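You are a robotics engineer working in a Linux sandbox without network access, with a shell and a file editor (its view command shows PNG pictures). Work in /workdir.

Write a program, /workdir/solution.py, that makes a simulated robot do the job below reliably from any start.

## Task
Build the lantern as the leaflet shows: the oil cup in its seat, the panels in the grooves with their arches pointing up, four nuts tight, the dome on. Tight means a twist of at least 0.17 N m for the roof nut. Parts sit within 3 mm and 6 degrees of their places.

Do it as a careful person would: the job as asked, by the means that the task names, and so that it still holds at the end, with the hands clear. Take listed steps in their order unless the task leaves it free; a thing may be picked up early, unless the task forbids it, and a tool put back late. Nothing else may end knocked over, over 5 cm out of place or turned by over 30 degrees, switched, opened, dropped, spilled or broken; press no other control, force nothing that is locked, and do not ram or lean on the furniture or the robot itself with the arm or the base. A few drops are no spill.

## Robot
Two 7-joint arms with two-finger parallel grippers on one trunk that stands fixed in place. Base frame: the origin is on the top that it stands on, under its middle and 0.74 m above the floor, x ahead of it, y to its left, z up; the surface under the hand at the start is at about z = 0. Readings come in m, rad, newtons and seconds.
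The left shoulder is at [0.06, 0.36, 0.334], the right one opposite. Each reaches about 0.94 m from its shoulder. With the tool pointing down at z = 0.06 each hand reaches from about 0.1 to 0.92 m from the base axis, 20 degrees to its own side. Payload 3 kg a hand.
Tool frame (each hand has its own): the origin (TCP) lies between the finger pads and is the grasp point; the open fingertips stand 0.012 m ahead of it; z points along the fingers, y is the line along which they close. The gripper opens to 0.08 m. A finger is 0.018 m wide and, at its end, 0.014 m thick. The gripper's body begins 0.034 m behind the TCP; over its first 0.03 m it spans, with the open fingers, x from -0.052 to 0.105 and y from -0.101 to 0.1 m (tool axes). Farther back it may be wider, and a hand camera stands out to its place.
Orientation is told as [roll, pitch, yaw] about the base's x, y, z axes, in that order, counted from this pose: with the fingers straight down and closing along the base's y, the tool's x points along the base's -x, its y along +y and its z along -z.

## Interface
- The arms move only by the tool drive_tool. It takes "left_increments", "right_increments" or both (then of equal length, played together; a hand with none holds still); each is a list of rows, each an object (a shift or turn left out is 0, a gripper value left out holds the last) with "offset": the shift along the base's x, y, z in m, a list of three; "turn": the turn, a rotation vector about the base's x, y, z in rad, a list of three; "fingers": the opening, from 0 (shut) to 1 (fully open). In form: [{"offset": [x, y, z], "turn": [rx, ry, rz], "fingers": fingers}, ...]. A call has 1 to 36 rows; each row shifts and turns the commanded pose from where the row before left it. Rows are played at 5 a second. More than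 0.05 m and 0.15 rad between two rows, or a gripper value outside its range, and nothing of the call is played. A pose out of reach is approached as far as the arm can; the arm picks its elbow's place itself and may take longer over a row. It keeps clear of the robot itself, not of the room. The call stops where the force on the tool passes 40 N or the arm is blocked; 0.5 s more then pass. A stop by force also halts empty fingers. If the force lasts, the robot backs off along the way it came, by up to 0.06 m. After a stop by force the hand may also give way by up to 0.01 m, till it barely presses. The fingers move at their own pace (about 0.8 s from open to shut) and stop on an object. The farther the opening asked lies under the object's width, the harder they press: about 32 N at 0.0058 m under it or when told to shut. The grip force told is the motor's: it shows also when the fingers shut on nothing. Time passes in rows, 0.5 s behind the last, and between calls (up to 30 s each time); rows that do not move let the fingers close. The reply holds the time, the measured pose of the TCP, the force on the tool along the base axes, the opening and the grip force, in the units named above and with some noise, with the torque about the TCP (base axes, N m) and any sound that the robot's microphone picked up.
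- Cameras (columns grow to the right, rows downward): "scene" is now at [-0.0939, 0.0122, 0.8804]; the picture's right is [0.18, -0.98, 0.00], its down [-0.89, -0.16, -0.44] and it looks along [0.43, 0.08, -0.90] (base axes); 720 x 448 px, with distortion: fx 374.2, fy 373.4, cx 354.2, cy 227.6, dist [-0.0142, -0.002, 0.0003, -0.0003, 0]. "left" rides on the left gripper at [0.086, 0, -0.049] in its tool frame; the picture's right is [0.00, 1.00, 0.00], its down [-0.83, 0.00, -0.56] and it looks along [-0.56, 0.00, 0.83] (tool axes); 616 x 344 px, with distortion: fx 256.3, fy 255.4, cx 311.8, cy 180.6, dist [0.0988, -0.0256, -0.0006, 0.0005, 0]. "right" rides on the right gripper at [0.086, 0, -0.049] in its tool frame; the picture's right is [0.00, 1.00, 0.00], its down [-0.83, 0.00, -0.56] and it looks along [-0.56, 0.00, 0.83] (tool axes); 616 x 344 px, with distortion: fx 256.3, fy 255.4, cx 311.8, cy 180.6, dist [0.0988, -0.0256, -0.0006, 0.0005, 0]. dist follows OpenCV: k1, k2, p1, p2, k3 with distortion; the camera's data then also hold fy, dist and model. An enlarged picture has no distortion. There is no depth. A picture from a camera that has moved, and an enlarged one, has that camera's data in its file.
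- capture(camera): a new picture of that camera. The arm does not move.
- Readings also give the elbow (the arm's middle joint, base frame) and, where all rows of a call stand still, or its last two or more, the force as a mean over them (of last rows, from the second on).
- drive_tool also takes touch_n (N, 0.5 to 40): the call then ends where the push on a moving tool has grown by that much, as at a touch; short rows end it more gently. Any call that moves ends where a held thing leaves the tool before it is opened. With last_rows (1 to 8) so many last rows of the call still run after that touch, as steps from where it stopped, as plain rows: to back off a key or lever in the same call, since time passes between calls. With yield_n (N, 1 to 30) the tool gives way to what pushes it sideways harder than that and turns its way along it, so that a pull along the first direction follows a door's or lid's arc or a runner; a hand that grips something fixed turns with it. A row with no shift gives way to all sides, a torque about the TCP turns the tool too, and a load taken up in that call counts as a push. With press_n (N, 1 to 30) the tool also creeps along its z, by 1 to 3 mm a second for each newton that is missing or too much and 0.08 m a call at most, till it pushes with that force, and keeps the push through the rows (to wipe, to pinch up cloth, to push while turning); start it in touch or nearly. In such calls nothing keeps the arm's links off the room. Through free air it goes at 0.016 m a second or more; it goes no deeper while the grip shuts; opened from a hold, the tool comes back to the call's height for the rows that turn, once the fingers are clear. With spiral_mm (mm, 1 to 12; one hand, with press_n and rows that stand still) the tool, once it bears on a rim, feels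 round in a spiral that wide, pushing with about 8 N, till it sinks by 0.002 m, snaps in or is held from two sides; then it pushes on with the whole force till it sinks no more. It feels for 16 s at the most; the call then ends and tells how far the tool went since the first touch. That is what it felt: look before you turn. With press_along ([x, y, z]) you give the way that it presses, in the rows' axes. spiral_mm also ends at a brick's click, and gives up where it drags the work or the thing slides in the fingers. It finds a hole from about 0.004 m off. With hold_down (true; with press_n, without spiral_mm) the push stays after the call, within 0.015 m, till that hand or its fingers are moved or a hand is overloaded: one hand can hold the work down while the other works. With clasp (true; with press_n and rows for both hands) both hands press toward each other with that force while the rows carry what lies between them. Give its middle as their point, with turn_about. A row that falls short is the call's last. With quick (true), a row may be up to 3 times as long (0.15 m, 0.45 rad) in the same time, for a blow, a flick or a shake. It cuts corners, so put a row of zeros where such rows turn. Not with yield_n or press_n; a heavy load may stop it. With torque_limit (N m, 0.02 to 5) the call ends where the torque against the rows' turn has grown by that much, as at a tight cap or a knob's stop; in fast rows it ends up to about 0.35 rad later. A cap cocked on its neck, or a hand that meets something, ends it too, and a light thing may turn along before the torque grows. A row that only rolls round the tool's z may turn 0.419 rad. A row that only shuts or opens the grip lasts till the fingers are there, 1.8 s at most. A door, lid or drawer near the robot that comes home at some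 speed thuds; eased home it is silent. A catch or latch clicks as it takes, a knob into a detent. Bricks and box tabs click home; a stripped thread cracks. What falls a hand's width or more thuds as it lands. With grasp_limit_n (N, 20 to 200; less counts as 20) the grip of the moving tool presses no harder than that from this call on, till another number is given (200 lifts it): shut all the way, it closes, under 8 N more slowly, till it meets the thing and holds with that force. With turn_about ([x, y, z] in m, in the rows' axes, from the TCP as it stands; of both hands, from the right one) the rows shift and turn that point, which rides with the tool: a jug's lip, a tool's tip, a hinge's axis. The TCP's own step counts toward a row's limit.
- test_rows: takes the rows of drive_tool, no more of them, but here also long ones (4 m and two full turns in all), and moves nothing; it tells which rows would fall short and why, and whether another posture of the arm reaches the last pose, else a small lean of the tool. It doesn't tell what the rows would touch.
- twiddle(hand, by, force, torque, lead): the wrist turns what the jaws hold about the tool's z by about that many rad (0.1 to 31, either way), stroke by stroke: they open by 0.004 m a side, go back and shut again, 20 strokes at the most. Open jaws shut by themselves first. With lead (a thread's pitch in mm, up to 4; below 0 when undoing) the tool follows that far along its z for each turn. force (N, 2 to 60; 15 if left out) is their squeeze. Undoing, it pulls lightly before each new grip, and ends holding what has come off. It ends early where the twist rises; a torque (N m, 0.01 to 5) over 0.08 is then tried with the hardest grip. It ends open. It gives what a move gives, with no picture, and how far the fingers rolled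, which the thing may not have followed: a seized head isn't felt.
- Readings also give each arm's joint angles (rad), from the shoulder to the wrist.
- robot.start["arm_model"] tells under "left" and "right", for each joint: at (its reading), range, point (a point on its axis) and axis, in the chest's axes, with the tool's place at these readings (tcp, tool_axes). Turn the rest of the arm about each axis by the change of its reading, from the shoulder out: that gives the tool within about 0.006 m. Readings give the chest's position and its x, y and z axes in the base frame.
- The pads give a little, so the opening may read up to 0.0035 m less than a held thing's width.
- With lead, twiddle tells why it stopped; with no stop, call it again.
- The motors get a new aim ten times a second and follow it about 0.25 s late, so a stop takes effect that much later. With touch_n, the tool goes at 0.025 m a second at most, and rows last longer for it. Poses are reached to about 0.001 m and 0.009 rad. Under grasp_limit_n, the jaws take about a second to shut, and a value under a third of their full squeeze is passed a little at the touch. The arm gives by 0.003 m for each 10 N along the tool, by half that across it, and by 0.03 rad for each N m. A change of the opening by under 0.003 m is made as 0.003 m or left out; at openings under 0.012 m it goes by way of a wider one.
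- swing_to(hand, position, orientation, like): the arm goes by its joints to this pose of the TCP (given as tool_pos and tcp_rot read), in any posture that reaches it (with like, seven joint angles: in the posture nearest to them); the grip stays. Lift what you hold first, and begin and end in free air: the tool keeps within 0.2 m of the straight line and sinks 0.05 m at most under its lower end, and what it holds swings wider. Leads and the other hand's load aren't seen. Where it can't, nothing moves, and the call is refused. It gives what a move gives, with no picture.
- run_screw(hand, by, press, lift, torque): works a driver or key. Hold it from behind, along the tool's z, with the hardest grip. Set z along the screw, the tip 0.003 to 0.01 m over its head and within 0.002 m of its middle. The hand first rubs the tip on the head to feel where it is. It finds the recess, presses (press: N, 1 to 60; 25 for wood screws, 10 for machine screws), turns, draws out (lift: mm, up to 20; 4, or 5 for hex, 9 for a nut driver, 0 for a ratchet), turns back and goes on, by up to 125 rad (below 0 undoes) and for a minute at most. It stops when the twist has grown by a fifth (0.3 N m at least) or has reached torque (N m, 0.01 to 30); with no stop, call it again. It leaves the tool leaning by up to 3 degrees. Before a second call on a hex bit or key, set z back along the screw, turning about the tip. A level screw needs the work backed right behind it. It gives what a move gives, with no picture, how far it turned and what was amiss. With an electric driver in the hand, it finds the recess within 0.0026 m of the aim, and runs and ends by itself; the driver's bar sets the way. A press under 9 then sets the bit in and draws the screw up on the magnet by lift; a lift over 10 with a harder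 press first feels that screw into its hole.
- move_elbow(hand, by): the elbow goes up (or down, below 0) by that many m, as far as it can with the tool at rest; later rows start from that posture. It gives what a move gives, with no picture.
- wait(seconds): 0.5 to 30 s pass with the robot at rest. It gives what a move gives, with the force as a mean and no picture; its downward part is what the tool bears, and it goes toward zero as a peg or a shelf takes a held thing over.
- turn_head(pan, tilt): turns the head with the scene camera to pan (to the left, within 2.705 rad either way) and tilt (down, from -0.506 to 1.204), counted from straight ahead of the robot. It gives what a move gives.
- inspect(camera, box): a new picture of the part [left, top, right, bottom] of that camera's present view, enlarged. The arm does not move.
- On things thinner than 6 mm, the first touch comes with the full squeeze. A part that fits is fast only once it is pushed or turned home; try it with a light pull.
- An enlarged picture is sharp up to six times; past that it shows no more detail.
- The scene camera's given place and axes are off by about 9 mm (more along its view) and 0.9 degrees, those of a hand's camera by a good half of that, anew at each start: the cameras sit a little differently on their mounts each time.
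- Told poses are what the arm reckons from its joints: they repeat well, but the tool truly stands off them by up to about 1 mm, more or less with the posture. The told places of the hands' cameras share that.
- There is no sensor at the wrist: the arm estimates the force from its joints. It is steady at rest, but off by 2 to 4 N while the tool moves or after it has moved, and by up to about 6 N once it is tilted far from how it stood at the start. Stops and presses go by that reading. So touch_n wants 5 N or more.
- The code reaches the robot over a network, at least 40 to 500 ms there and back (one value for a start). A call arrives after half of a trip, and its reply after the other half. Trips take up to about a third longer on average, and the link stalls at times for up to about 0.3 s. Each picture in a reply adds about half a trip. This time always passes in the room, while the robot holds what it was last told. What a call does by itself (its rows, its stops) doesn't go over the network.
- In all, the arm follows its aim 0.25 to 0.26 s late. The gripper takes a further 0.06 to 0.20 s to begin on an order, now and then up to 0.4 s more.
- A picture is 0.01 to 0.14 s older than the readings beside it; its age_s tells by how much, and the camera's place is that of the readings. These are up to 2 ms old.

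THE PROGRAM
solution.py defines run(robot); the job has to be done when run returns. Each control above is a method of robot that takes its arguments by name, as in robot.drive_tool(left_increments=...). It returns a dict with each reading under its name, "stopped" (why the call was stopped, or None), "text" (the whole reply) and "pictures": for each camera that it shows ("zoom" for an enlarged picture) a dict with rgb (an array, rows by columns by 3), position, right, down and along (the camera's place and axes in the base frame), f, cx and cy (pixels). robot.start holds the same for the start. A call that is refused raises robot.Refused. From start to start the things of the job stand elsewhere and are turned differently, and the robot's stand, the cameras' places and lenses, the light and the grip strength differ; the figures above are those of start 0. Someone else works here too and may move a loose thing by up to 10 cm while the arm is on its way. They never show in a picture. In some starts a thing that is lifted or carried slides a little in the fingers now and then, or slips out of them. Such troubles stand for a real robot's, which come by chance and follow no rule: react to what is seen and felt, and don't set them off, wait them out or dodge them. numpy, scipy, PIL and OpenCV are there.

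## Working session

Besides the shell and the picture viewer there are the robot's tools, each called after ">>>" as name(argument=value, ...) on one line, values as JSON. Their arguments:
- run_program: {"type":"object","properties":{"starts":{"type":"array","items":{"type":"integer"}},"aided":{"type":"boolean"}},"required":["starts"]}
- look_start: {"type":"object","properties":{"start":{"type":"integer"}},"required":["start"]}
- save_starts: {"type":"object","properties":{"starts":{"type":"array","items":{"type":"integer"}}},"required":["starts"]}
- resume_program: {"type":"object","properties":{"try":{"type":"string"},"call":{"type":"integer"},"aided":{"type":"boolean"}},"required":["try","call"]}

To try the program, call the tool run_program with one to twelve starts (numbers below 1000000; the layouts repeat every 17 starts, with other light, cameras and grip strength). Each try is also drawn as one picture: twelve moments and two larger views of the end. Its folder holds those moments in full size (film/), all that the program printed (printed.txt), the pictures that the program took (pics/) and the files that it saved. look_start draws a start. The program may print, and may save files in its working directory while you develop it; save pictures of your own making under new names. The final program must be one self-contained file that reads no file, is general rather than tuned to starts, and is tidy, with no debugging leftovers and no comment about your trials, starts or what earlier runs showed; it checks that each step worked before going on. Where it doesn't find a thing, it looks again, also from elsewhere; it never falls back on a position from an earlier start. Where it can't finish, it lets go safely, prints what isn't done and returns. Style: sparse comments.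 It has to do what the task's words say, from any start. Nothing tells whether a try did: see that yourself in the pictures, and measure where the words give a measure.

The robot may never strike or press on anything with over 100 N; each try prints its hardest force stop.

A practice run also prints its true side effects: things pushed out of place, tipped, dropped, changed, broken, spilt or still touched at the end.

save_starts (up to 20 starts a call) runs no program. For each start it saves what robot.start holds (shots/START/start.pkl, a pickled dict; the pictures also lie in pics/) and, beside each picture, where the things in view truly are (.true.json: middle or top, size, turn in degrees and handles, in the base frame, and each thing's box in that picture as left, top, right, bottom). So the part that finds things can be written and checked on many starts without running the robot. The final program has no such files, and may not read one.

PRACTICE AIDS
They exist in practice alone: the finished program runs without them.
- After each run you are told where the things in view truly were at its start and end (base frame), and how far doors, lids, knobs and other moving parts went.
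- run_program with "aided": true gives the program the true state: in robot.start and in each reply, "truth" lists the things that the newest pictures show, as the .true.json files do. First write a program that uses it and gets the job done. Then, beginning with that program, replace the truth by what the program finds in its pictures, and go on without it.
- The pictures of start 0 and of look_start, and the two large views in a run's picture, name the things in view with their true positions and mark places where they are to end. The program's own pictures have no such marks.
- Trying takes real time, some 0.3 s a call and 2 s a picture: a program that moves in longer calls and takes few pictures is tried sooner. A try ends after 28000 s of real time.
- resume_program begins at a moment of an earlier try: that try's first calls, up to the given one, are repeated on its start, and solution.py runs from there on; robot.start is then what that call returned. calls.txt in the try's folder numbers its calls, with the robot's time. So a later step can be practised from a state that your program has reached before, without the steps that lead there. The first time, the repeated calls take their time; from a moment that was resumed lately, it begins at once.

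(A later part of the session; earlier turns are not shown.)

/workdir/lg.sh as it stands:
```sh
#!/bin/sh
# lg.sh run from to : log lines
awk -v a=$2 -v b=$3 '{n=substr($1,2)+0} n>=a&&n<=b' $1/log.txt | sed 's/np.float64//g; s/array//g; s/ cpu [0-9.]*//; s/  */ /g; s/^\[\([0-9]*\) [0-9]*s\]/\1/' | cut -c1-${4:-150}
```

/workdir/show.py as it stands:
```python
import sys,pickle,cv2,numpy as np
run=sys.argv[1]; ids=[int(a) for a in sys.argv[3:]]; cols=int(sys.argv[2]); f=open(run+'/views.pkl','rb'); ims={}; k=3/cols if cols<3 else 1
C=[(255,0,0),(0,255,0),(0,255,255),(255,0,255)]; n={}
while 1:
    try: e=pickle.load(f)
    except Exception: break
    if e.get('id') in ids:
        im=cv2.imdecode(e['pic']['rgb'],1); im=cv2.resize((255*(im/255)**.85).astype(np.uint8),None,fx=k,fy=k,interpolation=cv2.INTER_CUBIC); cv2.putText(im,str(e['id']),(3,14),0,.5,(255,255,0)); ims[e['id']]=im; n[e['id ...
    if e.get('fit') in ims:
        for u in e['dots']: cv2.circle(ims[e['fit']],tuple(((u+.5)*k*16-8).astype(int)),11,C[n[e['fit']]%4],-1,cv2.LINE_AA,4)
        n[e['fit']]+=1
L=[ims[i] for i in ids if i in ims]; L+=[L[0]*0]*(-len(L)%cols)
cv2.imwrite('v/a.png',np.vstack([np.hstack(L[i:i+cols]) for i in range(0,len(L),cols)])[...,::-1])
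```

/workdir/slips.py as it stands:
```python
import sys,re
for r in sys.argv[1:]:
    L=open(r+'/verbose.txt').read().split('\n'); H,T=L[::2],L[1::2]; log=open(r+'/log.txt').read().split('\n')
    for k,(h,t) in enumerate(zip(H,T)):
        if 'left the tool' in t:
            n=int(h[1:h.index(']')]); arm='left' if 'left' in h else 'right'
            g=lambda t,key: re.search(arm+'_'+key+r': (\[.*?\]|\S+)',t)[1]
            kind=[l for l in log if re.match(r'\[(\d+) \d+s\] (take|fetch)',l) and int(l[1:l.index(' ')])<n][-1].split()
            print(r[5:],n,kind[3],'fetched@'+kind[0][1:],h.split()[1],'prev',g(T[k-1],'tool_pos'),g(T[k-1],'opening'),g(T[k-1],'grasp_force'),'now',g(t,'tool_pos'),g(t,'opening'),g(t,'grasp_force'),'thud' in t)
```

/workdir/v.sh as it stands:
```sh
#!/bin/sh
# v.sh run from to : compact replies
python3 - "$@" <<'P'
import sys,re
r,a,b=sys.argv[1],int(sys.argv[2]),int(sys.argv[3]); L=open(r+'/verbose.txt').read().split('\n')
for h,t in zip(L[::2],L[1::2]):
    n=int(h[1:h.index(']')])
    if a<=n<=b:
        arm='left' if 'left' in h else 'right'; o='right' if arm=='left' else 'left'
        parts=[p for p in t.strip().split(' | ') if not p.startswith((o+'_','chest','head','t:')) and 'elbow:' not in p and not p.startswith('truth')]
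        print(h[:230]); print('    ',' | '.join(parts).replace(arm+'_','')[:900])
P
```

>>> run_program(starts=[60,61,62,63,64,65,66,67], aided=true)

```text
start 60: the program ran to its end; ended at 1201 s after 599 calls; force stops 1, the hardest at 40 N; side effects: none; picture: runs/039_start60/film.png
truly, at the start (base frame, m): lantern base middle [0.421, 0.089, 0.009], turned 27.0 degrees; oil cup middle [0.565, -0.041, 0.013], turned -167.0 degrees; lantern roof middle [0.202, 0.027, 0.009], turned 130.0 degrees; grooved post middle [0.286, 0.325, 0.064], turned -106.0 degrees; pierced panel middle [0.394, 0.272, 0.052], turned -86.0 degrees; grooved post middle [0.271, 0.275, 0.064], turned -106.0 degrees; pierced panel middle [0.434, 0.275, 0.052], turned -86.0 degrees; grooved post middle [0.257, 0.225, 0.064], turned -106.0 degrees; pierced panel middle [0.474, 0.278, 0.052], turned -86.0 degrees; grooved post middle [0.243, 0.175, 0.064], turned -106.0 degrees; pierced panel middle [0.514, 0.281, 0.052], turned -86.0 degrees; lantern dome middle [0.243, -0.24, 0.039], turned -162.0 degrees; roof nut middle [0.417, -0.174, 0.012], turned -174.0 degrees; roof nut middle [0.381, -0.125, 0.012], turned -166.0 degrees; roof nut middle [0.319, -0.314, 0.012], turned -119.0 degrees; roof nut middle [0.326, -0.419, 0.012], turned -106.0 degrees
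truly, at the end (base frame, m): lantern base middle [0.421, 0.089, 0.009], turned 27.0 degrees; oil cup middle [0.42, 0.09, 0.026], turned -111.0 degrees; lantern roof middle [0.421, 0.09, 0.114], turned 117.0 degrees; grooved post middle [0.438, 0.144, 0.06], turned -156.0 degrees; grooved post middle [0.476, 0.071, 0.06], turned 114.0 degrees; grooved post middle [0.403, 0.034, 0.06], turned 23.0 degrees; pierced panel middle [0.44, 0.053, 0.059], turned -153.0 degrees; grooved post middle [0.365, 0.108, 0.06], turned -66.0 degrees; pierced panel middle [0.384, 0.071, 0.059], turned -62.0 degrees; lantern dome middle [0.42, 0.089, 0.155], turned -105.0 degrees; roof nut middle [0.403, 0.034, 0.126], turned -78.0 degrees; roof nut middle [0.366, 0.108, 0.125], turned -32.0 degrees; roof nut middle [0.476, 0.071, 0.126], turned 50.0 degrees; roof nut middle [0.438, 0.144, 0.125], turned 14.0 degrees

start 61: the program ran to its end; ended at 1532 s after 745 calls; force stops 0; side effects: none; picture: runs/039_start61/film.png
truly, at the start (base frame, m): lantern base middle [0.363, 0.016, 0.009], turned -177.0 degrees; oil cup middle [0.202, 0.068, 0.013], turned 43.0 degrees; lantern roof middle [0.507, 0.01, 0.009], turned -89.0 degrees; grooved post middle [0.285, 0.341, 0.064], turned -108.0 degrees; pierced panel middle [0.474, 0.167, 0.052], turned -102.0 degrees; grooved post middle [0.269, 0.291, 0.064], turned -108.0 degrees; pierced panel middle [0.514, 0.159, 0.052], turned -102.0 degrees; grooved post middle [0.253, 0.242, 0.064], turned -108.0 degrees; pierced panel middle [0.553, 0.15, 0.052], turned -102.0 degrees; grooved post middle [0.238, 0.192, 0.064], turned -108.0 degrees; pierced panel middle [0.592, 0.142, 0.052], turned -102.0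 degrees; lantern dome middle [0.409, -0.154, 0.039], turned -68.0 degrees; roof nut middle [0.274, -0.389, 0.012], turned -132.0 degrees; roof nut middle [0.305, -0.188, 0.012], turned -21.0 degrees; roof nut middle [0.205, -0.048, 0.012], turned -147.0 degrees; roof nut middle [0.45, -0.232, 0.012], turned -90.0 degrees
truly, at the end (base frame, m): lantern base middle [0.363, 0.019, 0.009], turned -178.0 degrees; lantern roof middle [0.363, 0.018, 0.114], turned -87.0 degrees; grooved post middle [0.402, 0.061, 0.06], turned 179.0 degrees; pierced panel middle [0.364, -0.022, 0.059], turned 3.0 degrees; grooved post middle [0.405, -0.021, 0.06], turned 89.0 degrees; pierced panel middle [0.322, 0.017, 0.059], turned -86.0 degrees; grooved post middle [0.32, 0.058, 0.06], turned -92.0 degrees; pierced panel middle [0.403, 0.02, 0.059], turned -87.0 degrees; grooved post middle [0.324, -0.024, 0.06], turned 0.0 degrees; pierced panel middle [0.361, 0.059, 0.059], turned -177.0 degrees; lantern dome middle [0.362, 0.018, 0.155], turned 40.0 degrees; roof nut middle [0.405, -0.021, 0.126], turned -174.0 degrees; roof nut middle [0.32, 0.058, 0.125], turned -115.0 degrees; roof nut middle [0.402, 0.061, 0.125], turned 37.0 degrees; roof nut middle [0.324, -0.024, 0.126], turned -180.0 degrees

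start 62: the program ran to its end; ended at 1325 s after 683 calls; force stops 0; side effects: none; picture: runs/039_start62/film.png
truly, at the start (base frame, m): lantern base middle [0.45, 0.021, 0.009], turned -126.0 degrees; oil cup middle [0.26, -0.09, 0.013], turned -122.0 degrees; lantern roof middle [0.464, -0.188, 0.009], turned -85.0 degrees; grooved post middle [0.249, 0.3, 0.064], turned -125.0 degrees; pierced panel middle [0.375, 0.223, 0.052], turned -107.0 degrees; grooved post middle [0.219, 0.258, 0.064], turned -125.0 degrees; pierced panel middle [0.413, 0.212, 0.052], turned -107.0 degrees; grooved post middle [0.19, 0.215, 0.064], turned -125.0 degrees; pierced panel middle [0.451, 0.2, 0.052], turned -107.0 degrees; grooved post middle [0.16, 0.172, 0.064], turned -125.0 degrees; pierced panel middle [0.49, 0.188, 0.052], turned -107.0 degrees; lantern dome middle [0.355, -0.403, 0.039], turned 165.0 degrees; roof nut middle [0.211, -0.325, 0.012], turned 178.0 degrees; roof nut middle [0.312, -0.186, 0.012], turned -77.0 degrees; roof nut middle [0.348, -0.278, 0.012], turned 53.0 degrees; roof nut middle [0.166, -0.064, 0.012], turned -168.0 degrees
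truly, at the end (base frame, m): lantern base middle [0.44, 0.018, 0.009], turned -128.0 degrees; lantern roof middle [0.441, 0.017, 0.114], turned -127.0 degrees; grooved post middle [0.383, 0.011, 0.06], turned -42.0 degrees; grooved post middle [0.447, -0.04, 0.06], turned 48.0 degrees; pierced panel middle [0.408, 0.043, 0.059], turned -128.0 degrees; grooved post middle [0.433, 0.075, 0.06], turned -132.0 degrees; pierced panel middle [0.415, -0.015, 0.059], turned 143.0 degrees; lantern dome middle [0.441, 0.018, 0.155], turned -172.0 degrees; roof nut middle [0.383, 0.011, 0.125], turned 162.0 degrees; roof nut middle [0.433, 0.075, 0.125], turned -46.0 degrees; roof nut middle [0.447, -0.04, 0.125], turned 17.0 degrees; roof nut middle [0.498, 0.024, 0.126], turned -141.0 degrees

start 63: the program ran to its end; ended at 1670 s after 798 calls; force stops 0; side effects: none; picture: runs/039_start63/film.png
truly, at the start (base frame, m): lantern base middle [0.29, 0.02, 0.009], turned -161.0 degrees; oil cup middle [0.455, -0.103, 0.013], turned 20.0 degrees; lantern roof middle [0.295, -0.197, 0.009], turned -91.0 degrees; grooved post middle [0.233, 0.319, 0.064], turned -94.0 degrees; pierced panel middle [0.409, 0.232, 0.052], turned -86.0 degrees; grooved post middle [0.229, 0.267, 0.064], turned -94.0 degrees; pierced panel middle [0.449, 0.234, 0.052], turned -86.0 degrees; grooved post middle [0.226, 0.215, 0.064], turned -94.0 degrees; pierced panel middle [0.488, 0.237, 0.052], turned -86.0 degrees; grooved post middle [0.222, 0.163, 0.064], turned -94.0 degrees; pierced panel middle [0.528, 0.239, 0.052], turned -86.0 degrees; lantern dome middle [0.312, -0.366, 0.039], turned -36.0 degrees; roof nut middle [0.397, -0.292, 0.012], turned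 -127.0 degrees; roof nut middle [0.444, -0.194, 0.012], turned 118.0 degrees; roof nut middle [0.34, -0.416, 0.012], turned -99.0 degrees; roof nut middle [0.452, -0.329, 0.012], turned -81.0 degrees
truly, at the end (base frame, m): lantern base middle [0.289, 0.021, 0.009], turned -162.0 degrees; lantern roof middle [0.288, 0.021, 0.114], turned 18.0 degrees; grooved post middle [0.237, 0.047, 0.06], turned -76.0 degrees; pierced panel middle [0.25, 0.008, 0.059], turned -71.0 degrees; grooved post middle [0.341, -0.005, 0.06], turned 104.0 degrees; pierced panel middle [0.276, 0.06, 0.059], turned 19.0 degrees; pierced panel middle [0.328, 0.034, 0.059], turned -71.0 degrees; grooved post middle [0.263, -0.031, 0.06], turned 14.0 degrees; pierced panel middle [0.302, -0.018, 0.059], turned -161.0 degrees; lantern dome middle [0.289, 0.022, 0.155], turned 134.0 degrees; roof nut middle [0.237, 0.047, 0.125], turned -2.0 degrees; roof nut middle [0.315, 0.073, 0.125], turned -145.0 degrees; roof nut middle [0.341, -0.005, 0.125], turned 34.0 degrees; roof nut middle [0.263, -0.031, 0.125], turned 148.0 degrees

start 64: the program ran to its end; ended at 2016 s after 935 calls; force stops 0; side effects: none; picture: runs/039_start64/film.png
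truly, at the start (base frame, m): lantern base middle [0.359, 0.181, 0.009], turned -32.0 degrees; oil cup middle [0.479, 0.23, 0.013], turned 138.0 degrees; lantern roof middle [0.364, -0.06, 0.009], turned 153.0 degrees; grooved post middle [0.283, 0.5, 0.064], turned -85.0 degrees; pierced panel middle [0.507, 0.423, 0.052], turned -67.0 degrees; grooved post middle [0.287, 0.448, 0.064], turned -85.0 degrees; pierced panel middle [0.544, 0.438, 0.052], turned -67.0 degrees; grooved post middle [0.291, 0.396, 0.064], turned -85.0 degrees; pierced panel middle [0.581, 0.454, 0.052], turned -67.0 degrees; grooved post middle [0.295, 0.344, 0.064], turned -85.0 degrees; pierced panel middle [0.618, 0.469, 0.052], turned -67.0 degrees; lantern dome middle [0.425, -0.213, 0.039], turned -88.0 degrees; roof nut middle [0.17, 0.121, 0.012], turned 11.0 degrees; roof nut middle [0.164, -0.047, 0.012], turned 74.0 degrees; roof nut middle [0.564, 0.21, 0.012], turned -165.0 degrees; roof nut middle [0.241, 0.2, 0.012], turned 162.0 degrees
truly, at the end (base frame, m): lantern base middle [0.359, 0.181, 0.009], turned -33.0 degrees; oil cup middle [0.359, 0.18, 0.026], turned 102.0 degrees; lantern roof middle [0.359, 0.182, 0.114], turned 57.0 degrees; grooved post middle [0.302, 0.169, 0.06], turned -36.0 degrees; pierced panel middle [0.355, 0.195, 0.045], turned -161.0 degrees; grooved post middle [0.347, 0.238, 0.06], turned -127.0 degrees; pierced panel middle [0.337, 0.146, 0.059], turned 148.0 degrees; grooved post middle [0.371, 0.125, 0.06], turned 53.0 degrees; pierced panel middle [0.39, 0.225, 0.059], turned 126.0 degrees; grooved post middle [0.416, 0.193, 0.06], turned 145.0 degrees; pierced panel middle [0.393, 0.159, 0.059], turned -123.0 degrees; lantern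 dome middle [0.359, 0.182, 0.155], turned 119.0 degrees; roof nut middle [0.371, 0.125, 0.125], turned 83.0 degrees; roof nut middle [0.416, 0.193, 0.125], turned 127.0 degrees; roof nut middle [0.347, 0.238, 0.125], turned -102.0 degrees; roof nut middle [0.302, 0.169, 0.125], turned -18.0 degrees

start 65: the program ran to its end; ended at 1691 s after 737 calls; force stops 0; side effects: none; picture: runs/039_start65/film.png
truly, at the start (base frame, m): lantern base middle [0.183, -0.181, 0.009], turned -144.0 degrees; oil cup middle [0.434, -0.272, 0.013], turned 2.0 degrees; lantern roof middle [0.479, -0.1, 0.009], turned -152.0 degrees; grooved post middle [0.142, 0.188, 0.064], turned -78.0 degrees; pierced panel middle [0.486, 0.052, 0.052], turned -90.0 degrees; grooved post middle [0.153, 0.137, 0.064], turned -78.0 degrees; pierced panel middle [0.526, 0.052, 0.052], turned -90.0 degrees; grooved post middle [0.164, 0.086, 0.064], turned -78.0 degrees; pierced panel middle [0.566, 0.052, 0.052], turned -90.0 degrees; grooved post middle [0.175, 0.036, 0.064], turned -78.0 degrees; pierced panel middle [0.606, 0.051, 0.052], turned -90.0 degrees; lantern dome middle [0.478, -0.358, 0.039], turned 13.0 degrees; roof nut middle [0.641, -0.202, 0.012], turned 175.0 degrees; roof nut middle [0.354, -0.248, 0.012], turned 54.0 degrees; roof nut middle [0.343, -0.165, 0.012], turned 12.0 degrees; roof nut middle [0.334, -0.51, 0.012], turned 137.0 degrees
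truly, at the end (base frame, m): lantern base middle [0.243, -0.116, 0.009], turned -126.0 degrees; lantern roof middle [0.244, -0.116, 0.114], turned -126.0 degrees; grooved post middle [0.3, -0.107, 0.06], turned 140.0 degrees; pierced panel middle [0.219, -0.15, 0.059], turned 145.0 degrees; grooved post middle [0.186, -0.126, 0.06], turned -39.0 degrees; pierced panel middle [0.21, -0.093, 0.059], turned -125.0 degrees; grooved post middle [0.234, -0.059, 0.06], turned -130.0 degrees; pierced panel middle [0.276, -0.141, 0.059], turned -125.0 degrees; grooved post middle [0.252, -0.174, 0.06], turned 50.0 degrees; pierced panel middle [0.267, -0.084, 0.059], turned 145.0 degrees; lantern dome middle [0.243, -0.116, 0.155], turned -158.0 degrees; roof nut middle [0.234, -0.059, 0.126], turned 79.0 degrees; roof nut middle [0.187, -0.126, 0.126], turned 164.0 degrees; roof nut middle [0.252, -0.174, 0.125], turned 63.0 degrees; roof nut middle [0.3, -0.107, 0.125], turned -120.0 degrees

start 66: the program ran to its end; ended at 1279 s after 643 calls; force stops 0; side effects: none; picture: runs/039_start66/film.png
truly, at the start (base frame, m): lantern base middle [0.293, 0.132, 0.009], turned 10.0 degrees; oil cup middle [0.248, -0.086, 0.013], turned 48.0 degrees; lantern roof middle [0.435, -0.057, 0.009], turned 77.0 degrees; grooved post middle [0.273, 0.396, 0.064], turned -101.0 degrees; pierced panel middle [0.461, 0.39, 0.052], turned -98.0 degrees; grooved post middle [0.263, 0.345, 0.064], turned -101.0 degrees; pierced panel middle [0.501, 0.384, 0.052], turned -98.0 degrees; grooved post middle [0.253, 0.294, 0.064], turned -101.0 degrees; pierced panel middle [0.541, 0.379, 0.052], turned -98.0 degrees; grooved post middle [0.243, 0.243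, 0.064], turned -101.0 degrees; pierced panel middle [0.58, 0.373, 0.052], turned -98.0 degrees; lantern dome middle [0.415, -0.308, 0.039], turned 165.0 degrees; roof nut middle [0.329, -0.168, 0.012], turned 11.0 degrees; roof nut middle [0.399, -0.205, 0.012], turned -77.0 degrees; roof nut middle [0.433, 0.16, 0.012], turned 38.0 degrees; roof nut middle [0.474, -0.234, 0.012], turned 74.0 degrees
truly, at the end (base frame, m): lantern base middle [0.293, 0.133, 0.009], turned 11.0 degrees; oil cup middle [0.292, 0.133, 0.026], turned -1.0 degrees; lantern roof middle [0.294, 0.132, 0.114], turned -169.0 degrees; grooved post middle [0.341, 0.1, 0.06], turned 97.0 degrees; pierced panel middle [0.285, 0.173, 0.059], turned -168.0 degrees; pierced panel middle [0.253, 0.124, 0.059], turned 101.0 degrees; grooved post middle [0.245, 0.165, 0.06], turned -83.0 degrees; pierced panel middle [0.334, 0.14, 0.059], turned 102.0 degrees; grooved post middle [0.261, 0.085, 0.06], turned 8.0 degrees; pierced panel middle [0.301, 0.092, 0.059], turned -168.0 degrees; lantern dome middle [0.294, 0.132, 0.155], turned -169.0 degrees; roof nut middle [0.325, 0.181, 0.125], turned -96.0 degrees; roof nut middle [0.245, 0.165, 0.125], turned 7.0 degrees; roof nut middle [0.341, 0.1, 0.125], turned 178.0 degrees; roof nut middle [0.261, 0.085, 0.125], turned -160.0 degrees

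start 67: the program ran to its end; ended at 1368 s after 668 calls; force stops 0; side effects: none; picture: runs/039_start67/film.png
truly, at the start (base frame, m): lantern base middle [0.353, 0.045, 0.009], turned 124.0 degrees; oil cup middle [0.407, -0.168, 0.013], turned -78.0 degrees; lantern roof middle [0.538, -0.058, 0.009], turned 65.0 degrees; grooved post middle [0.239, 0.421, 0.064], turned -98.0 degrees; pierced panel middle [0.329, 0.231, 0.052], turned -108.0 degrees; grooved post middle [0.232, 0.37, 0.064], turned -98.0 degrees; pierced panel middle [0.367, 0.219, 0.052], turned -108.0 degrees; grooved post middle [0.225, 0.318, 0.064], turned -98.0 degrees; pierced panel middle [0.406, 0.207, 0.052], turned -108.0 degrees; grooved post middle [0.218, 0.267, 0.064], turned -98.0 degrees; pierced panel middle [0.444, 0.194, 0.052], turned -108.0 degrees; lantern dome middle [0.288, -0.184, 0.039], turned 146.0 degrees; roof nut middle [0.214, 0.012, 0.012], turned -11.0 degrees; roof nut middle [0.215, -0.039, 0.012], turned 172.0 degrees; roof nut middle [0.261, -0.349, 0.012], turned 117.0 degrees; roof nut middle [0.384, -0.225, 0.012], turned 160.0 degrees
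truly, at the end (base frame, m): lantern base middle [0.353, 0.045, 0.009], turned 122.0 degrees; lantern roof middle [0.353, 0.046, 0.114], turned 122.0 degrees; grooved post middle [0.366, 0.102, 0.06], turned -151.0 degrees; grooved post middle [0.409, 0.032, 0.06], turned 119.0 degrees; pierced panel middle [0.331, 0.081, 0.059], turned 33.0 degrees; grooved post middle [0.297, 0.058, 0.06], turned -60.0 degrees; pierced panel middle [0.375, 0.011, 0.059], turned 32.0 degrees; grooved post middle [0.34, -0.011, 0.06], turned 29.0 degrees; pierced panel middle [0.318, 0.024, 0.059], turned -57.0 degrees; lantern dome middle [0.353, 0.046, 0.155], turned 104.0 degrees; roof nut middle [0.297, 0.058, 0.126], turned 0.0 degrees; roof nut middle [0.366, 0.102, 0.125], turned 28.0 degrees; roof nut middle [0.409, 0.032, 0.125], turned -110.0 degrees; roof nut middle [0.341, -0.01, 0.126], turned 60.0 degrees
```

```bash
cd /workdir; ./sum.sh runs/039_start6*; python3 slips.py runs/039_start64
```

```text
== runs/039_start60
33:REFUSED swing_to | 42:lay_down nut | 354:STOP drive_tool stopped in row 1 (left hand): the force on the tool passed its limit at 40 | T5 | T1 | T4 | T1 | T4 | T1 | T4 | T1 | 569:!the dome stands off the place that was planned for | 598:END cpu 79.433795262
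== runs/039_start61
44:lay_down nut | 82:!the nut cannot be made out in the fingers | 93:seek nut | 110:lay_down nut | 129:lay_down nut | 129:fetch nut | 149:seek nut | 189:!the nut is not where it was | 192:seek nut | 228:lay_down nut | 540:nut 7.2 | T5 | T1 | 591:nut 4.9 | T4 | T1 | 640:nut 7.6 | T5 | T1 | T4 | T1 | 745:END cpu 134.216305875
== runs/039_start62
24:lay_down nut | 24:fetch nut | 26:REFUSED swing_to | 48:seek nut | 67:lay_down nut | 198:cup 3.8 | felt -1.6 | 225:post 6.6 | felt -0.6 | 472:nut 7.6 | T4 | T1 | T4 | T1 | T5 | T1 | T4 | T1 | 680:END cpu 105.100319299
== runs/039_start63
55:!stopped (right hand): the held thing left the tool | 60:seek nut | 79:lay_down nut | 98:lay_down nut | 98:fetch nut | 118:seek nut | 138:lay_down nut | 188:!stopped in row 2 (left hand): the held thing left the tool | 193:seek nut | 212:lay_down nut | 529:!the nut is not where it was | 532:seek nut | 571:nut 7.2 | T5 | T2 | T5 | T4 | T4 | T1 | T5 | T2 | 798:END cpu 146.413721625
== runs/039_start64
37:!stopped (right hand): the held thing left the tool | 42:seek nut | 60:lay_down nut | 100:lay_down nut | 137:lay_down nut | 192:!stopped in row 2 (left hand): the held thing left the tool | 197:seek nut | 244:!the post has its grooves on other sides than was planned for | 275:!the post has its grooves on other sides than was planned for | 308:!the post has its grooves on other sides than was planned for | 341:!the post has its grooves on other sides than was planned for | 413:panel 4.8 | 465:panel 9.1 | 492:roof 15.7 | felt 14.4 | 502:roof 13.1 | felt 12.1 | 512:roof 12.3 | felt 11.8 | 515:!the roof does not go into its place | 530:roof 14.2 | felt 11.3 | 540:roof 11.3 | felt 8.2 | 550:roof 4.2 | 554:!the roof is not seen in its place | 556:seek roof | 616:roof 6.0 | felt 0.4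 | 646:nut 7.3 | T5 | T4 | 698:!stopped in row 2 (right hand): the held thing left the tool | 703:seek nut | T5 | T4 | 806:nut 7.3 | T5 | T4 | T5 | T4 | 935:END cpu 203.728962642
== runs/039_start65
23:drag | 29:!the base is not where it was | 37:lay_down nut | 72:REFUSED swing_to | 182:!the post cannot be made out in the fingers | 205:seek post | T5 | T5 | T5 | T4 | T5 | T4 | T5 | T4 | 736:END cpu 223.301784864
== runs/039_start66
65:lay_down nut | 65:fetch nut | 87:seek nut | 105:lay_down nut | T5 | T1 | T4 | T1 | T4 | T1 | T5 | T1 | 643:END cpu 104.056327248
== runs/039_start67
23:lay_down nut | 23:fetch nut | 45:seek nut | 64:lay_down nut | 105:lay_down nut | 253:post 9.3 | felt -0.4 | 306:post 9.4 | felt -0.8 | 309:!the right hand fell short of its goal | T5 | T1 | T5 | T1 | T4 | T1 | 612:nut 7.5 | T4 | T1 | 668:END cpu 104.290595949
039_start64 37 nut fetched@29 swing_to prev [0.1799, -0.062, 0.066] 0.0243 19.8 now [0.1952, -0.0553, 0.0719] 0.0 15.6 False
039_start64 192 nut fetched@186 drive_tool prev [0.2205, -0.0419, 0.0382] 0.0245 20.0 now [0.2203, -0.0423, 0.0871] 0.0 13.9 False
039_start64 698 nut fetched@692 drive_tool prev [0.2624, 0.0416, 0.0394] 0.0112 19.8 now [0.2622, 0.0404, 0.084] 0.0 15.9 False
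```

View /workdir/runs/039_start64/film.png

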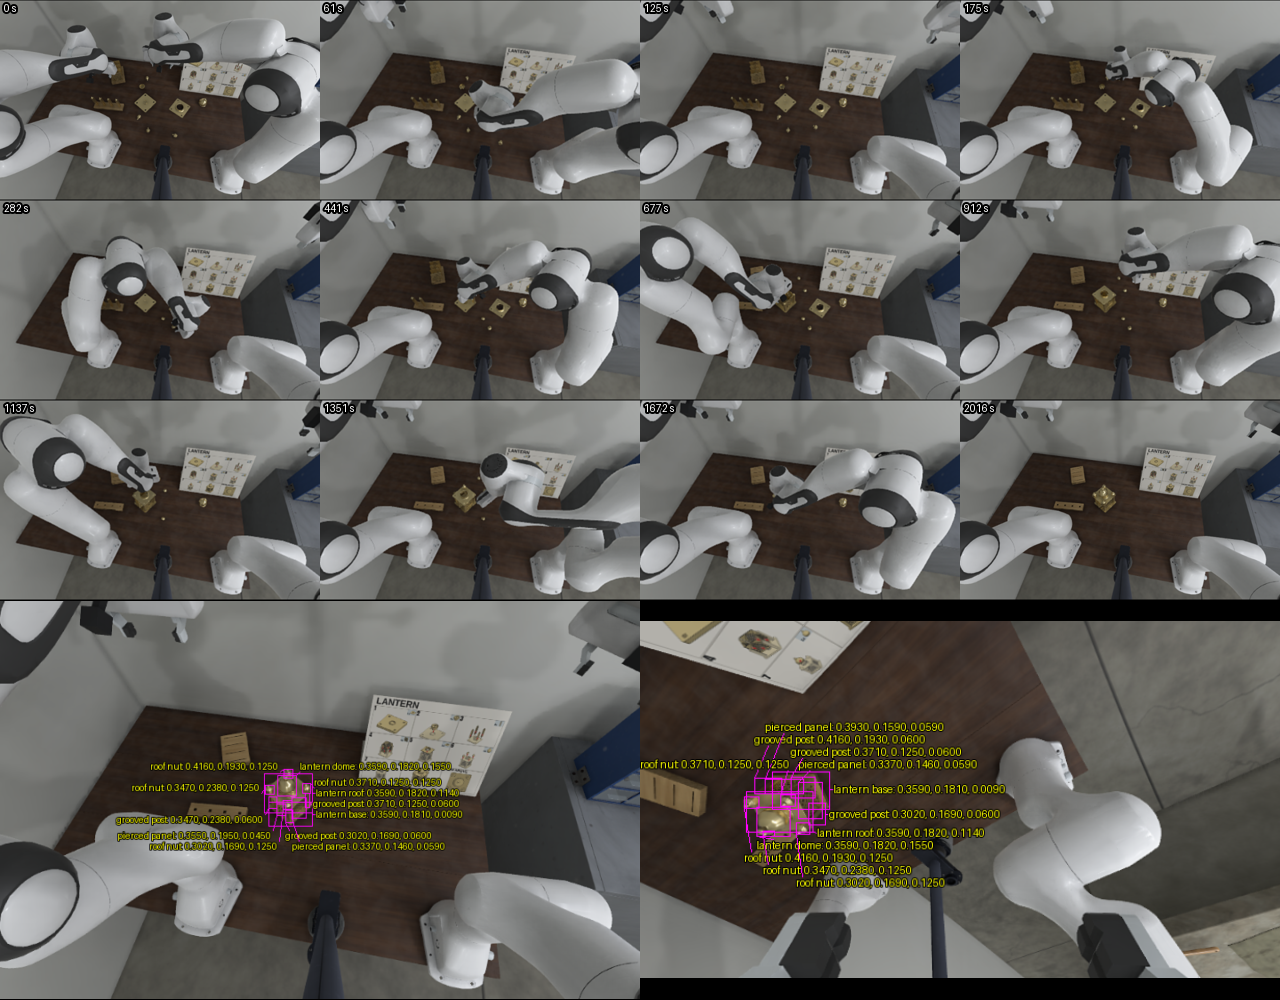

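```bash
cd /workdir; ./lg.sh runs/039_start64 392 470 | cut -c1-140 | grep -v "base 0"
```

```text
392 fit v392 panel 0.89 mv [ 0. -0. 0.] [0.2 0.3 0.2] err [ 0.4 -0.7 -0.5] -0.1 tilt 0.3/0
392 fit v392 panel 0.85 mv [ 0.5 -0.3 -5.7] [ 0. 0. -0.] err [ 0.6 -0.8 0.8] -0.3 tilt 0.0/0
392 fit v392 panel 0.71 mv [ 0.7 -0.4 -7.1] [ 0. 0. -0.] err [ 0.8 -0.9 7.4] -0.3 tilt 0.0/0
392 choose ('panel', 0.93, 'left', ([-0. , 0.08, -0.18, 2.27, 0.02, 0.79, -1.36]), 'pinch 0 tilt 0')
392 approach panel 
394 fit v394 panel rack 0.93 mv [-0.2 -0.3 0. ] [0. 0. 0.] 
396 fit v396 panel 0.88 mv [ 0.6 0.2 -0. ] [-1.1 2.5 0.1] err [ 0.3 -0.1 -0.6] 0.1 tilt 2.7/3
396 take panel 
403 insert left panel 
404 fit v404 panel* 0.82 mv [-0.8 -0.5 0. ] [ 0.3 0.2 -0.2] err [-1.7 -0.1 -0.8] -0.2 tilt 0.3/0
404 fit v404 panel* 0.31 mv [ 0. 0. -5.4] [-0. 0. -0.] err [-1. 0.6 -9.2] -0.0 tilt 0.2/0
404 fit v404 panel* 0.68 mv [-0.7 -0.6 0. ] [-0. 0.2 -0.5] err [-1.6 0. -9.2] -0.5 tilt 0.4/0
404 fit v404 panel* 0.30 mv [0. 0. 1.3] [-0. 0. -0.] err [ -1. 0.6 -10.5] -0.0 tilt 0.2/0
404 fit v404 panel* 0.67 mv [-0.7 -0.6 0. ] [ 0. 0.1 -0.4] err [ -1.6 -0. -10.5] -0.4 tilt 0.3/0
406 fit v406 panel* 0.81 mv [-0.3 0.3 0. ] [0.3 0.2 0.2] err [-2. -0.1 -0.2] -0.0 tilt 0.4/0
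406 fit v406 panel* 0.78 mv [ 0. -0. 1.7] [-0. -0. -0.] err [-1.9 -0.2 -1.5] -0.2 tilt 0.3/0
406 fit v406 panel* 0.86 mv [-0.3 0.3 0. ] [0.2 0.3 0. ] err [-2. 0. -1.5] -0.1 tilt 0.4/0
406 fit v406 panel* 0.62 mv [ 0. -0. 1.2] [-0. -0. -0.] err [ -1.9 -0.2 -10. ] -0.2 tilt 0.3/0
406 fit v406 panel* 0.68 mv [0.1 0.1 0. ] [-0. 0. -0.] err [ -1.8 -0. -10. ] -0.2 tilt 0.2/0
407 fit v407 panel* 0.82 mv [ 0.3 -0.1 -0. ] [-0.2 -0.1 -0.1] err [-1.8 0. -0.2] -0.2 tilt 0.2/0
407 fit v407 post 0.72 mv [ 0. -0. -0.] [ 0.1 -0.1 -0.1] err [-0.1 -1.9 -0.5] -0.0 tilt 0.3/0
407 fit v407 post 0.81 mv [ 0.1 0.4 -0. ] [0.4 0.1 0.3] err [ 0.4 -2. -0.5] 0.3 tilt 0.3/0
413 ## panel left [-0.6 0.1 4.8] [-0.4 0.4 -1.7]
413 release left panel base 
417 fit v417 panel 0.83 mv [0.4 0.6 0. ] [ 0.7 -0.5 -0.4] err [-0.4 -0.4 -5.5] -0.7 tilt 0.9/0
417 fit v417 panel 0.77 mv [-0.4 -0.6 -3.8] [ 0. 0. -0.] err [-0.9 -1. -2.3] -0.3 tilt 0.0/0
417 fit v417 panel 0.46 mv [0.3 0.4 5.3] [ 0. 0. -0.] err [-0.2 0. 14.8] -0.3 tilt 0.0/0
417 choose ('panel', 1.17, 'left', ([ 0.09, -0.04, -0.29, 2.43, 0.3 , 0.73, -1.59]), 'pinch 0 tilt 12')
417 approach panel 
419 fit v419 panel rack 0.96 mv [ 0.3 -0.7 0. ] [ 0. 0. -0.] 
421 fit v421 panel 0.84 mv [ 0.5 0.8 -0. ] [-1. 2.5 0.2] err [ 0.7 0.1 -0.6] 0.1 tilt 2.7/3
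421 take panel 
428 insert left panel 
429 fit v429 panel* 0.77 mv [-1.1 -0.6 -0. ] [ 0.4 0.3 -0.1] err [-1.8 -0.3 -0.7] -0.2 tilt 0.4/0
429 fit v429 panel* 0.22 mv [ 0. 0. -1.6] [ 0. -0. 0.] err [-0.9 0.5 -5.3] -0.1 tilt 0.1/0
429 fit v429 panel* 0.70 mv [-0.8 -0.7 0. ] [ 0. 0.2 -0.4] err [-1.6 -0.2 -5.3] -0.5 tilt 0.2/0
429 fit v429 panel* 0.21 mv [0. 0. 1.3] [ 0. -0. 0.] err [ -0.9 0.5 -10.4] -0.1 tilt 0.1/0
429 fit v429 panel* 0.68 mv [-0.7 -0.7 0. ] [ 0. 0.1 -0.4] err [ -1.5 -0.2 -10.4] -0.5 tilt 0.1/0
431 fit v431 panel* 0.80 mv [-0.6 0.5 0. ] [0.3 0.5 0.1] err [-1.7 -0.1 -0. ] -0.1 tilt 0.8/0
431 fit v431 panel* 0.74 mv [ 0. -0. 2.8] [ 0. -0. -0.] err [-1.4 -0.4 -0.2] -0.2 tilt 0.4/0
431 fit v431 panel* 0.80 mv [-0.4 0.3 0. ] [0.2 0.3 0. ] err [-1.6 -0.2 -0.2] -0.2 tilt 0.6/0
431 fit v431 panel* 0.58 mv [ 0. -0. -0.1] [ 0. -0. -0.] err [ -1.4 -0.4 -11.1] -0.2 tilt 0.4/0
431 fit v431 panel* 0.65 mv [0. 0.2 0. ] [0. 0. 0.] err [ -1.4 -0.2 -11.1] -0.2 tilt 0.5/0
432 fit v432 panel* 0.78 mv [-0.1 0.2 0. ] [-0. 0.2 -0.3] err [-1.6 0.1 -0. ] -0.4 tilt 0.9/0
432 fit v432 post 0.68 mv [-0.1 0.2 0. ] [-0. 0. -0.4] err [ 2. -2.8 -0.5] 0.0 tilt 0.2/3
432 fit v432 post 0.63 mv [-0.5 -0.1 -0. ] [-0.2 -0.4 0.2] err [ 4.6 -3.7 -0.5] -0.8 tilt 0.6/0
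438 ## panel left [-0.4 0.2 1.5] [-1.8 0.2 1. ]
438 release left panel base 
442 fit v442 panel 0.87 mv [0.3 0.4 0. ] [ 0.5 -0.3 -0.3] err [ 5.5 -4.8 -0.5] -0.1 tilt 0.5/0
442 fit v442 panel 0.82 mv [-0.3 -0.4 -3.7] [ 0. 0. -0.] err [ 5.2 -5.3 2.8] 0.2 tilt 0.0/0
442 fit v442 panel 0.52 mv [0.3 0.4 4.7] [ 0. 0. -0.] err [ 5.8 -4.4 19.2] 0.2 tilt 0.0/0
442 choose ('panel', 1.61, 'left', ([-0.1 , -0.13, -0.03, 2.53, -0.01, 0.74, -1.3 ]), 'pinch 0 tilt 0')
442 approach panel 
444 fit v444 panel rack 0.94 mv [-0.4 0.6 0. ] [ 0. 0. -0.] 
446 fit v446 panel 0.81 mv [ 0.4 0.1 -0. ] [-1.1 2.7 0.1] err [ 0.5 -0.5 -0.6] -0.0 tilt 2.9/3
446 take panel 
454 insert left panel 
455 fit v455 panel* 0.79 mv [ 0. -1.4 0. ] [-0.6 0.6 -0.3] err [-0.6 -1.6 -0.8] -0.6 tilt 0.9/0
455 fit v455 panel* 0.37 mv [-0. 0. -4.9] [ 0. -0. -0.] err [-1.1 -0.7 -8.7] -0.3 tilt 0.1/0
455 fit v455 panel* 0.57 mv [ 0.3 -0.7 0. ] [-0.2 0.1 -0.6] err [-0.7 -1.2 -8.7] -0.9 tilt 0.3/0
455 fit v455 panel* 0.38 mv [-0. 0. -0.] [ 0. -0. -0.] err [ -1.1 -0.7 -11.8] -0.3 tilt 0.1/0
455 fit v455 panel* 0.59 mv [ 0.2 -0.8 0. ] [-0.2 0.3 -0.5] err [ -0.7 -1.3 -11.8] -0.8 tilt 0.4/0
457 fit v457 panel* 0.79 mv [-0. -0.5 0. ] [-0.2 0.3 -0.1] err [-0.3 -1.5 -1. ] -0.3 tilt 0.4/1
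457 fit v457 panel* 0.64 mv [ 0. 0. -0.1] [ 0. -0. 0.] err [-0.4 -1.2 -4.1] -0.2 tilt 0.2/1
457 fit v457 panel* 0.74 mv [0.4 0.1 0. ] [ 0.1 -0.2 -0.3] err [-0.2 -1.2 -4.1] -0.5 tilt 0.4/1
457 fit v457 panel* 0.61 mv [ 0. -0. 6.8] [ 0. -0. 0.] err [-0.4 -1.2 -5.1] -0.2 tilt 0.2/1
457 fit v457 panel* 0.72 mv [ 0.2 -0.1 0. ] [-0.1 -0.2 -0.4] err [-0.4 -1.2 -5.1] -0.6 tilt 0.4/1
458 fit v458 panel* 0.75 mv [ 0.2 0.1 -0. ] [ 0.1 -0.2 -0.1] err [-0.2 -1.5 -1. ] -0.4 tilt 0.3/1
458 fit v458 post 0.38 mv [-0.1 0.9 0. ] [-0.8 0. 1.7] err [ 2.7 -2.9 -0.5] 2.2 tilt 0.5/5
458 fit v458 post 0.77 mv [ 0.1 0.6 -0. ] [-0.1 1. -0.4] err [ 0.4 -1.1 -0.5] -0.6 tilt 0.5/0
465 ## panel left [ 4.2 -1.4 9.1] [ 1.7 -1.1 0.1]
465 release left panel base 
469 fit v469 panel 0.77 mv [ 0. -0. -0.] [0.2 0.4 1.4] err [ -8.2 -7.1 -12.5] 0.3 tilt 0.4/15
469 fit v469 panel 0.51 mv [ 0.4 -0.3 -2.9] [0. 0. 0.] err [-8.1 -7.2 -8.4] -1.1 tilt 0.0/15
469 fit v469 panel 0.32 mv [ 0.3 -0.2 -5.8] [0. 0. 0.] err [-8.1 -7.1 -3.3] -1.1 tilt 0.0/15
469 choose ('roof', 1.03, 'right', ([ 0.8 , 0.13, -0.02, 2.65, 0.01, 0.36, -0.33]), 'pinch 0 tilt 0')
469 approach roof 
```

```bash
cd /workdir; ./v.sh runs/039_start64 410 416 | cut -c1-400; python3 show.py runs/039_start64 3 407 417 432 442 458 469
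```

```text
[410] drive_tool {'left_increments': '1 rows sum [-0.22 -0.14 -2.78] [ 0.25  0.11 -0.03] []'} 
     tool_pos: [0.3823, 0.2147, 0.1911] | tcp_rot: [0.005, 0.01, 2.583] | contact_force: [-1.1, 0.9, -0.5] | wrist_torque: [-0.04, 0.02, 0.13] | opening: 0.0021 | grasp_force: 20.0 | joint angles: [0.476, -0.346, -0.061, 2.857, -0.024, 0.618, -3.26] | left joints allow a turn about the tool's z of: [1.047, -6.109]
[411] drive_tool {'left_increments': '6 rows sum [ -0.02  -0.44 -10.28] [ 0.19  0.01 -0.03] []', 'touch_n': 6} 
     tool_pos: [0.382, 0.2136, 0.1802] | tcp_rot: [-0.004, 0.005, 2.583] | contact_force: [-1.8, 1.0, -0.9] | wrist_torque: [0.09, -0.04, 0.0] | opening: 0.0021 | grasp_force: 20.1 | joint angles: [0.476, -0.309, -0.056, 2.861, -0.033, 0.583, -3.248] | left joints allow a turn about the tool's z of: [1.047, -6.109]
[412] drive_tool {'left_increments': '16 rows sum [  0.28   0.66 -77.38] [-0.4   0.04 -0.03] []', 'touch_n': 8} 
     tool_pos: [0.3822, 0.2144, 0.1042] | tcp_rot: [0.009, 0.005, 2.585] | contact_force: [-0.3, 0.6, -0.3] | wrist_torque: [-0.04, 0.26, 0.09] | opening: 0.0021 | grasp_force: 19.9 | joint angles: [0.499, -0.035, -0.075, 2.873, 0.019, 0.3, -3.293] | left joints allow a turn about the tool's z of: [0.349, -5.411]
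[413] drive_tool {'left_increments': '6 rows sum [  0.08  -0.14 -11.38] [ 0.23 -0.35 -0.14] []', 'touch_n': 6} 
     tool_pos: [0.3817, 0.2144, 0.1016] | tcp_rot: [0.0, 0.011, 2.578] | contact_force: [-0.4, 0.4, -1.7] | wrist_torque: [-0.09, 0.17, 0.2] | opening: 0.0021 | grasp_force: 20.2 | joint angles: [0.497, -0.026, -0.075, 2.876, 0.002, 0.281, -3.283] | left joints allow a turn about the tool's z of: [0.349, -5.236] | stopped in row 4 (left hand): the force on the tool changed by as much as was asked;
[414] drive_tool {'left_increments': '1 rows sum [0 0 0] [0. 0. 0.] [np.float64(0.25)]'} 
     tool_pos: [0.3821, 0.2133, 0.1026] | tcp_rot: [0.002, 0.011, 2.578] | contact_force: [-0.3, 0.1, 0.0] | mean force: [-0.23, 0.67, -0.79] | wrist_torque: [-0.07, 0.14, 0.1] | opening: 0.0201 | grasp_force: 0.0 | joint angles: [0.499, -0.028, -0.073, 2.875, 0.002, 0.284, -3.281] | left joints allow a turn about the tool's z of: [0.349, -5.236]
[415] drive_tool {'left_increments': '3 rows sum [ 0.  0. 30.] [0. 0. 0.] []'} 
     tool_pos: [0.3816, 0.2136, 0.132] | tcp_rot: [0.002, 0.011, 2.578] | contact_force: [-0.1, 0.6, 1.0] | wrist_torque: [-0.15, 0.07, 0.03] | opening: 0.0201 | grasp_force: 0.1 | joint angles: [0.492, -0.145, -0.072, 2.882, -0.019, 0.396, -3.266] | left joints allow a turn about the tool's z of: [0.349, -6.109]
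[416] drive_tool {'left_increments': '2 rows sum [ 0.  0. 40.] [0. 0. 0.] []'} 
     tool_pos: [0.3819, 0.2133, 0.1721] | tcp_rot: [0.002, 0.011, 2.578] | contact_force: [0.4, 1.3, 0.0] | wrist_torque: [-0.11, 0.09, 0.02] | opening: 0.0201 | grasp_force: 0.1 | joint angles: [0.489, -0.286, -0.07, 2.869, -0.033, 0.548, -3.257] | left joints allow a turn about the tool's z of: [1.047, -6.109]
```

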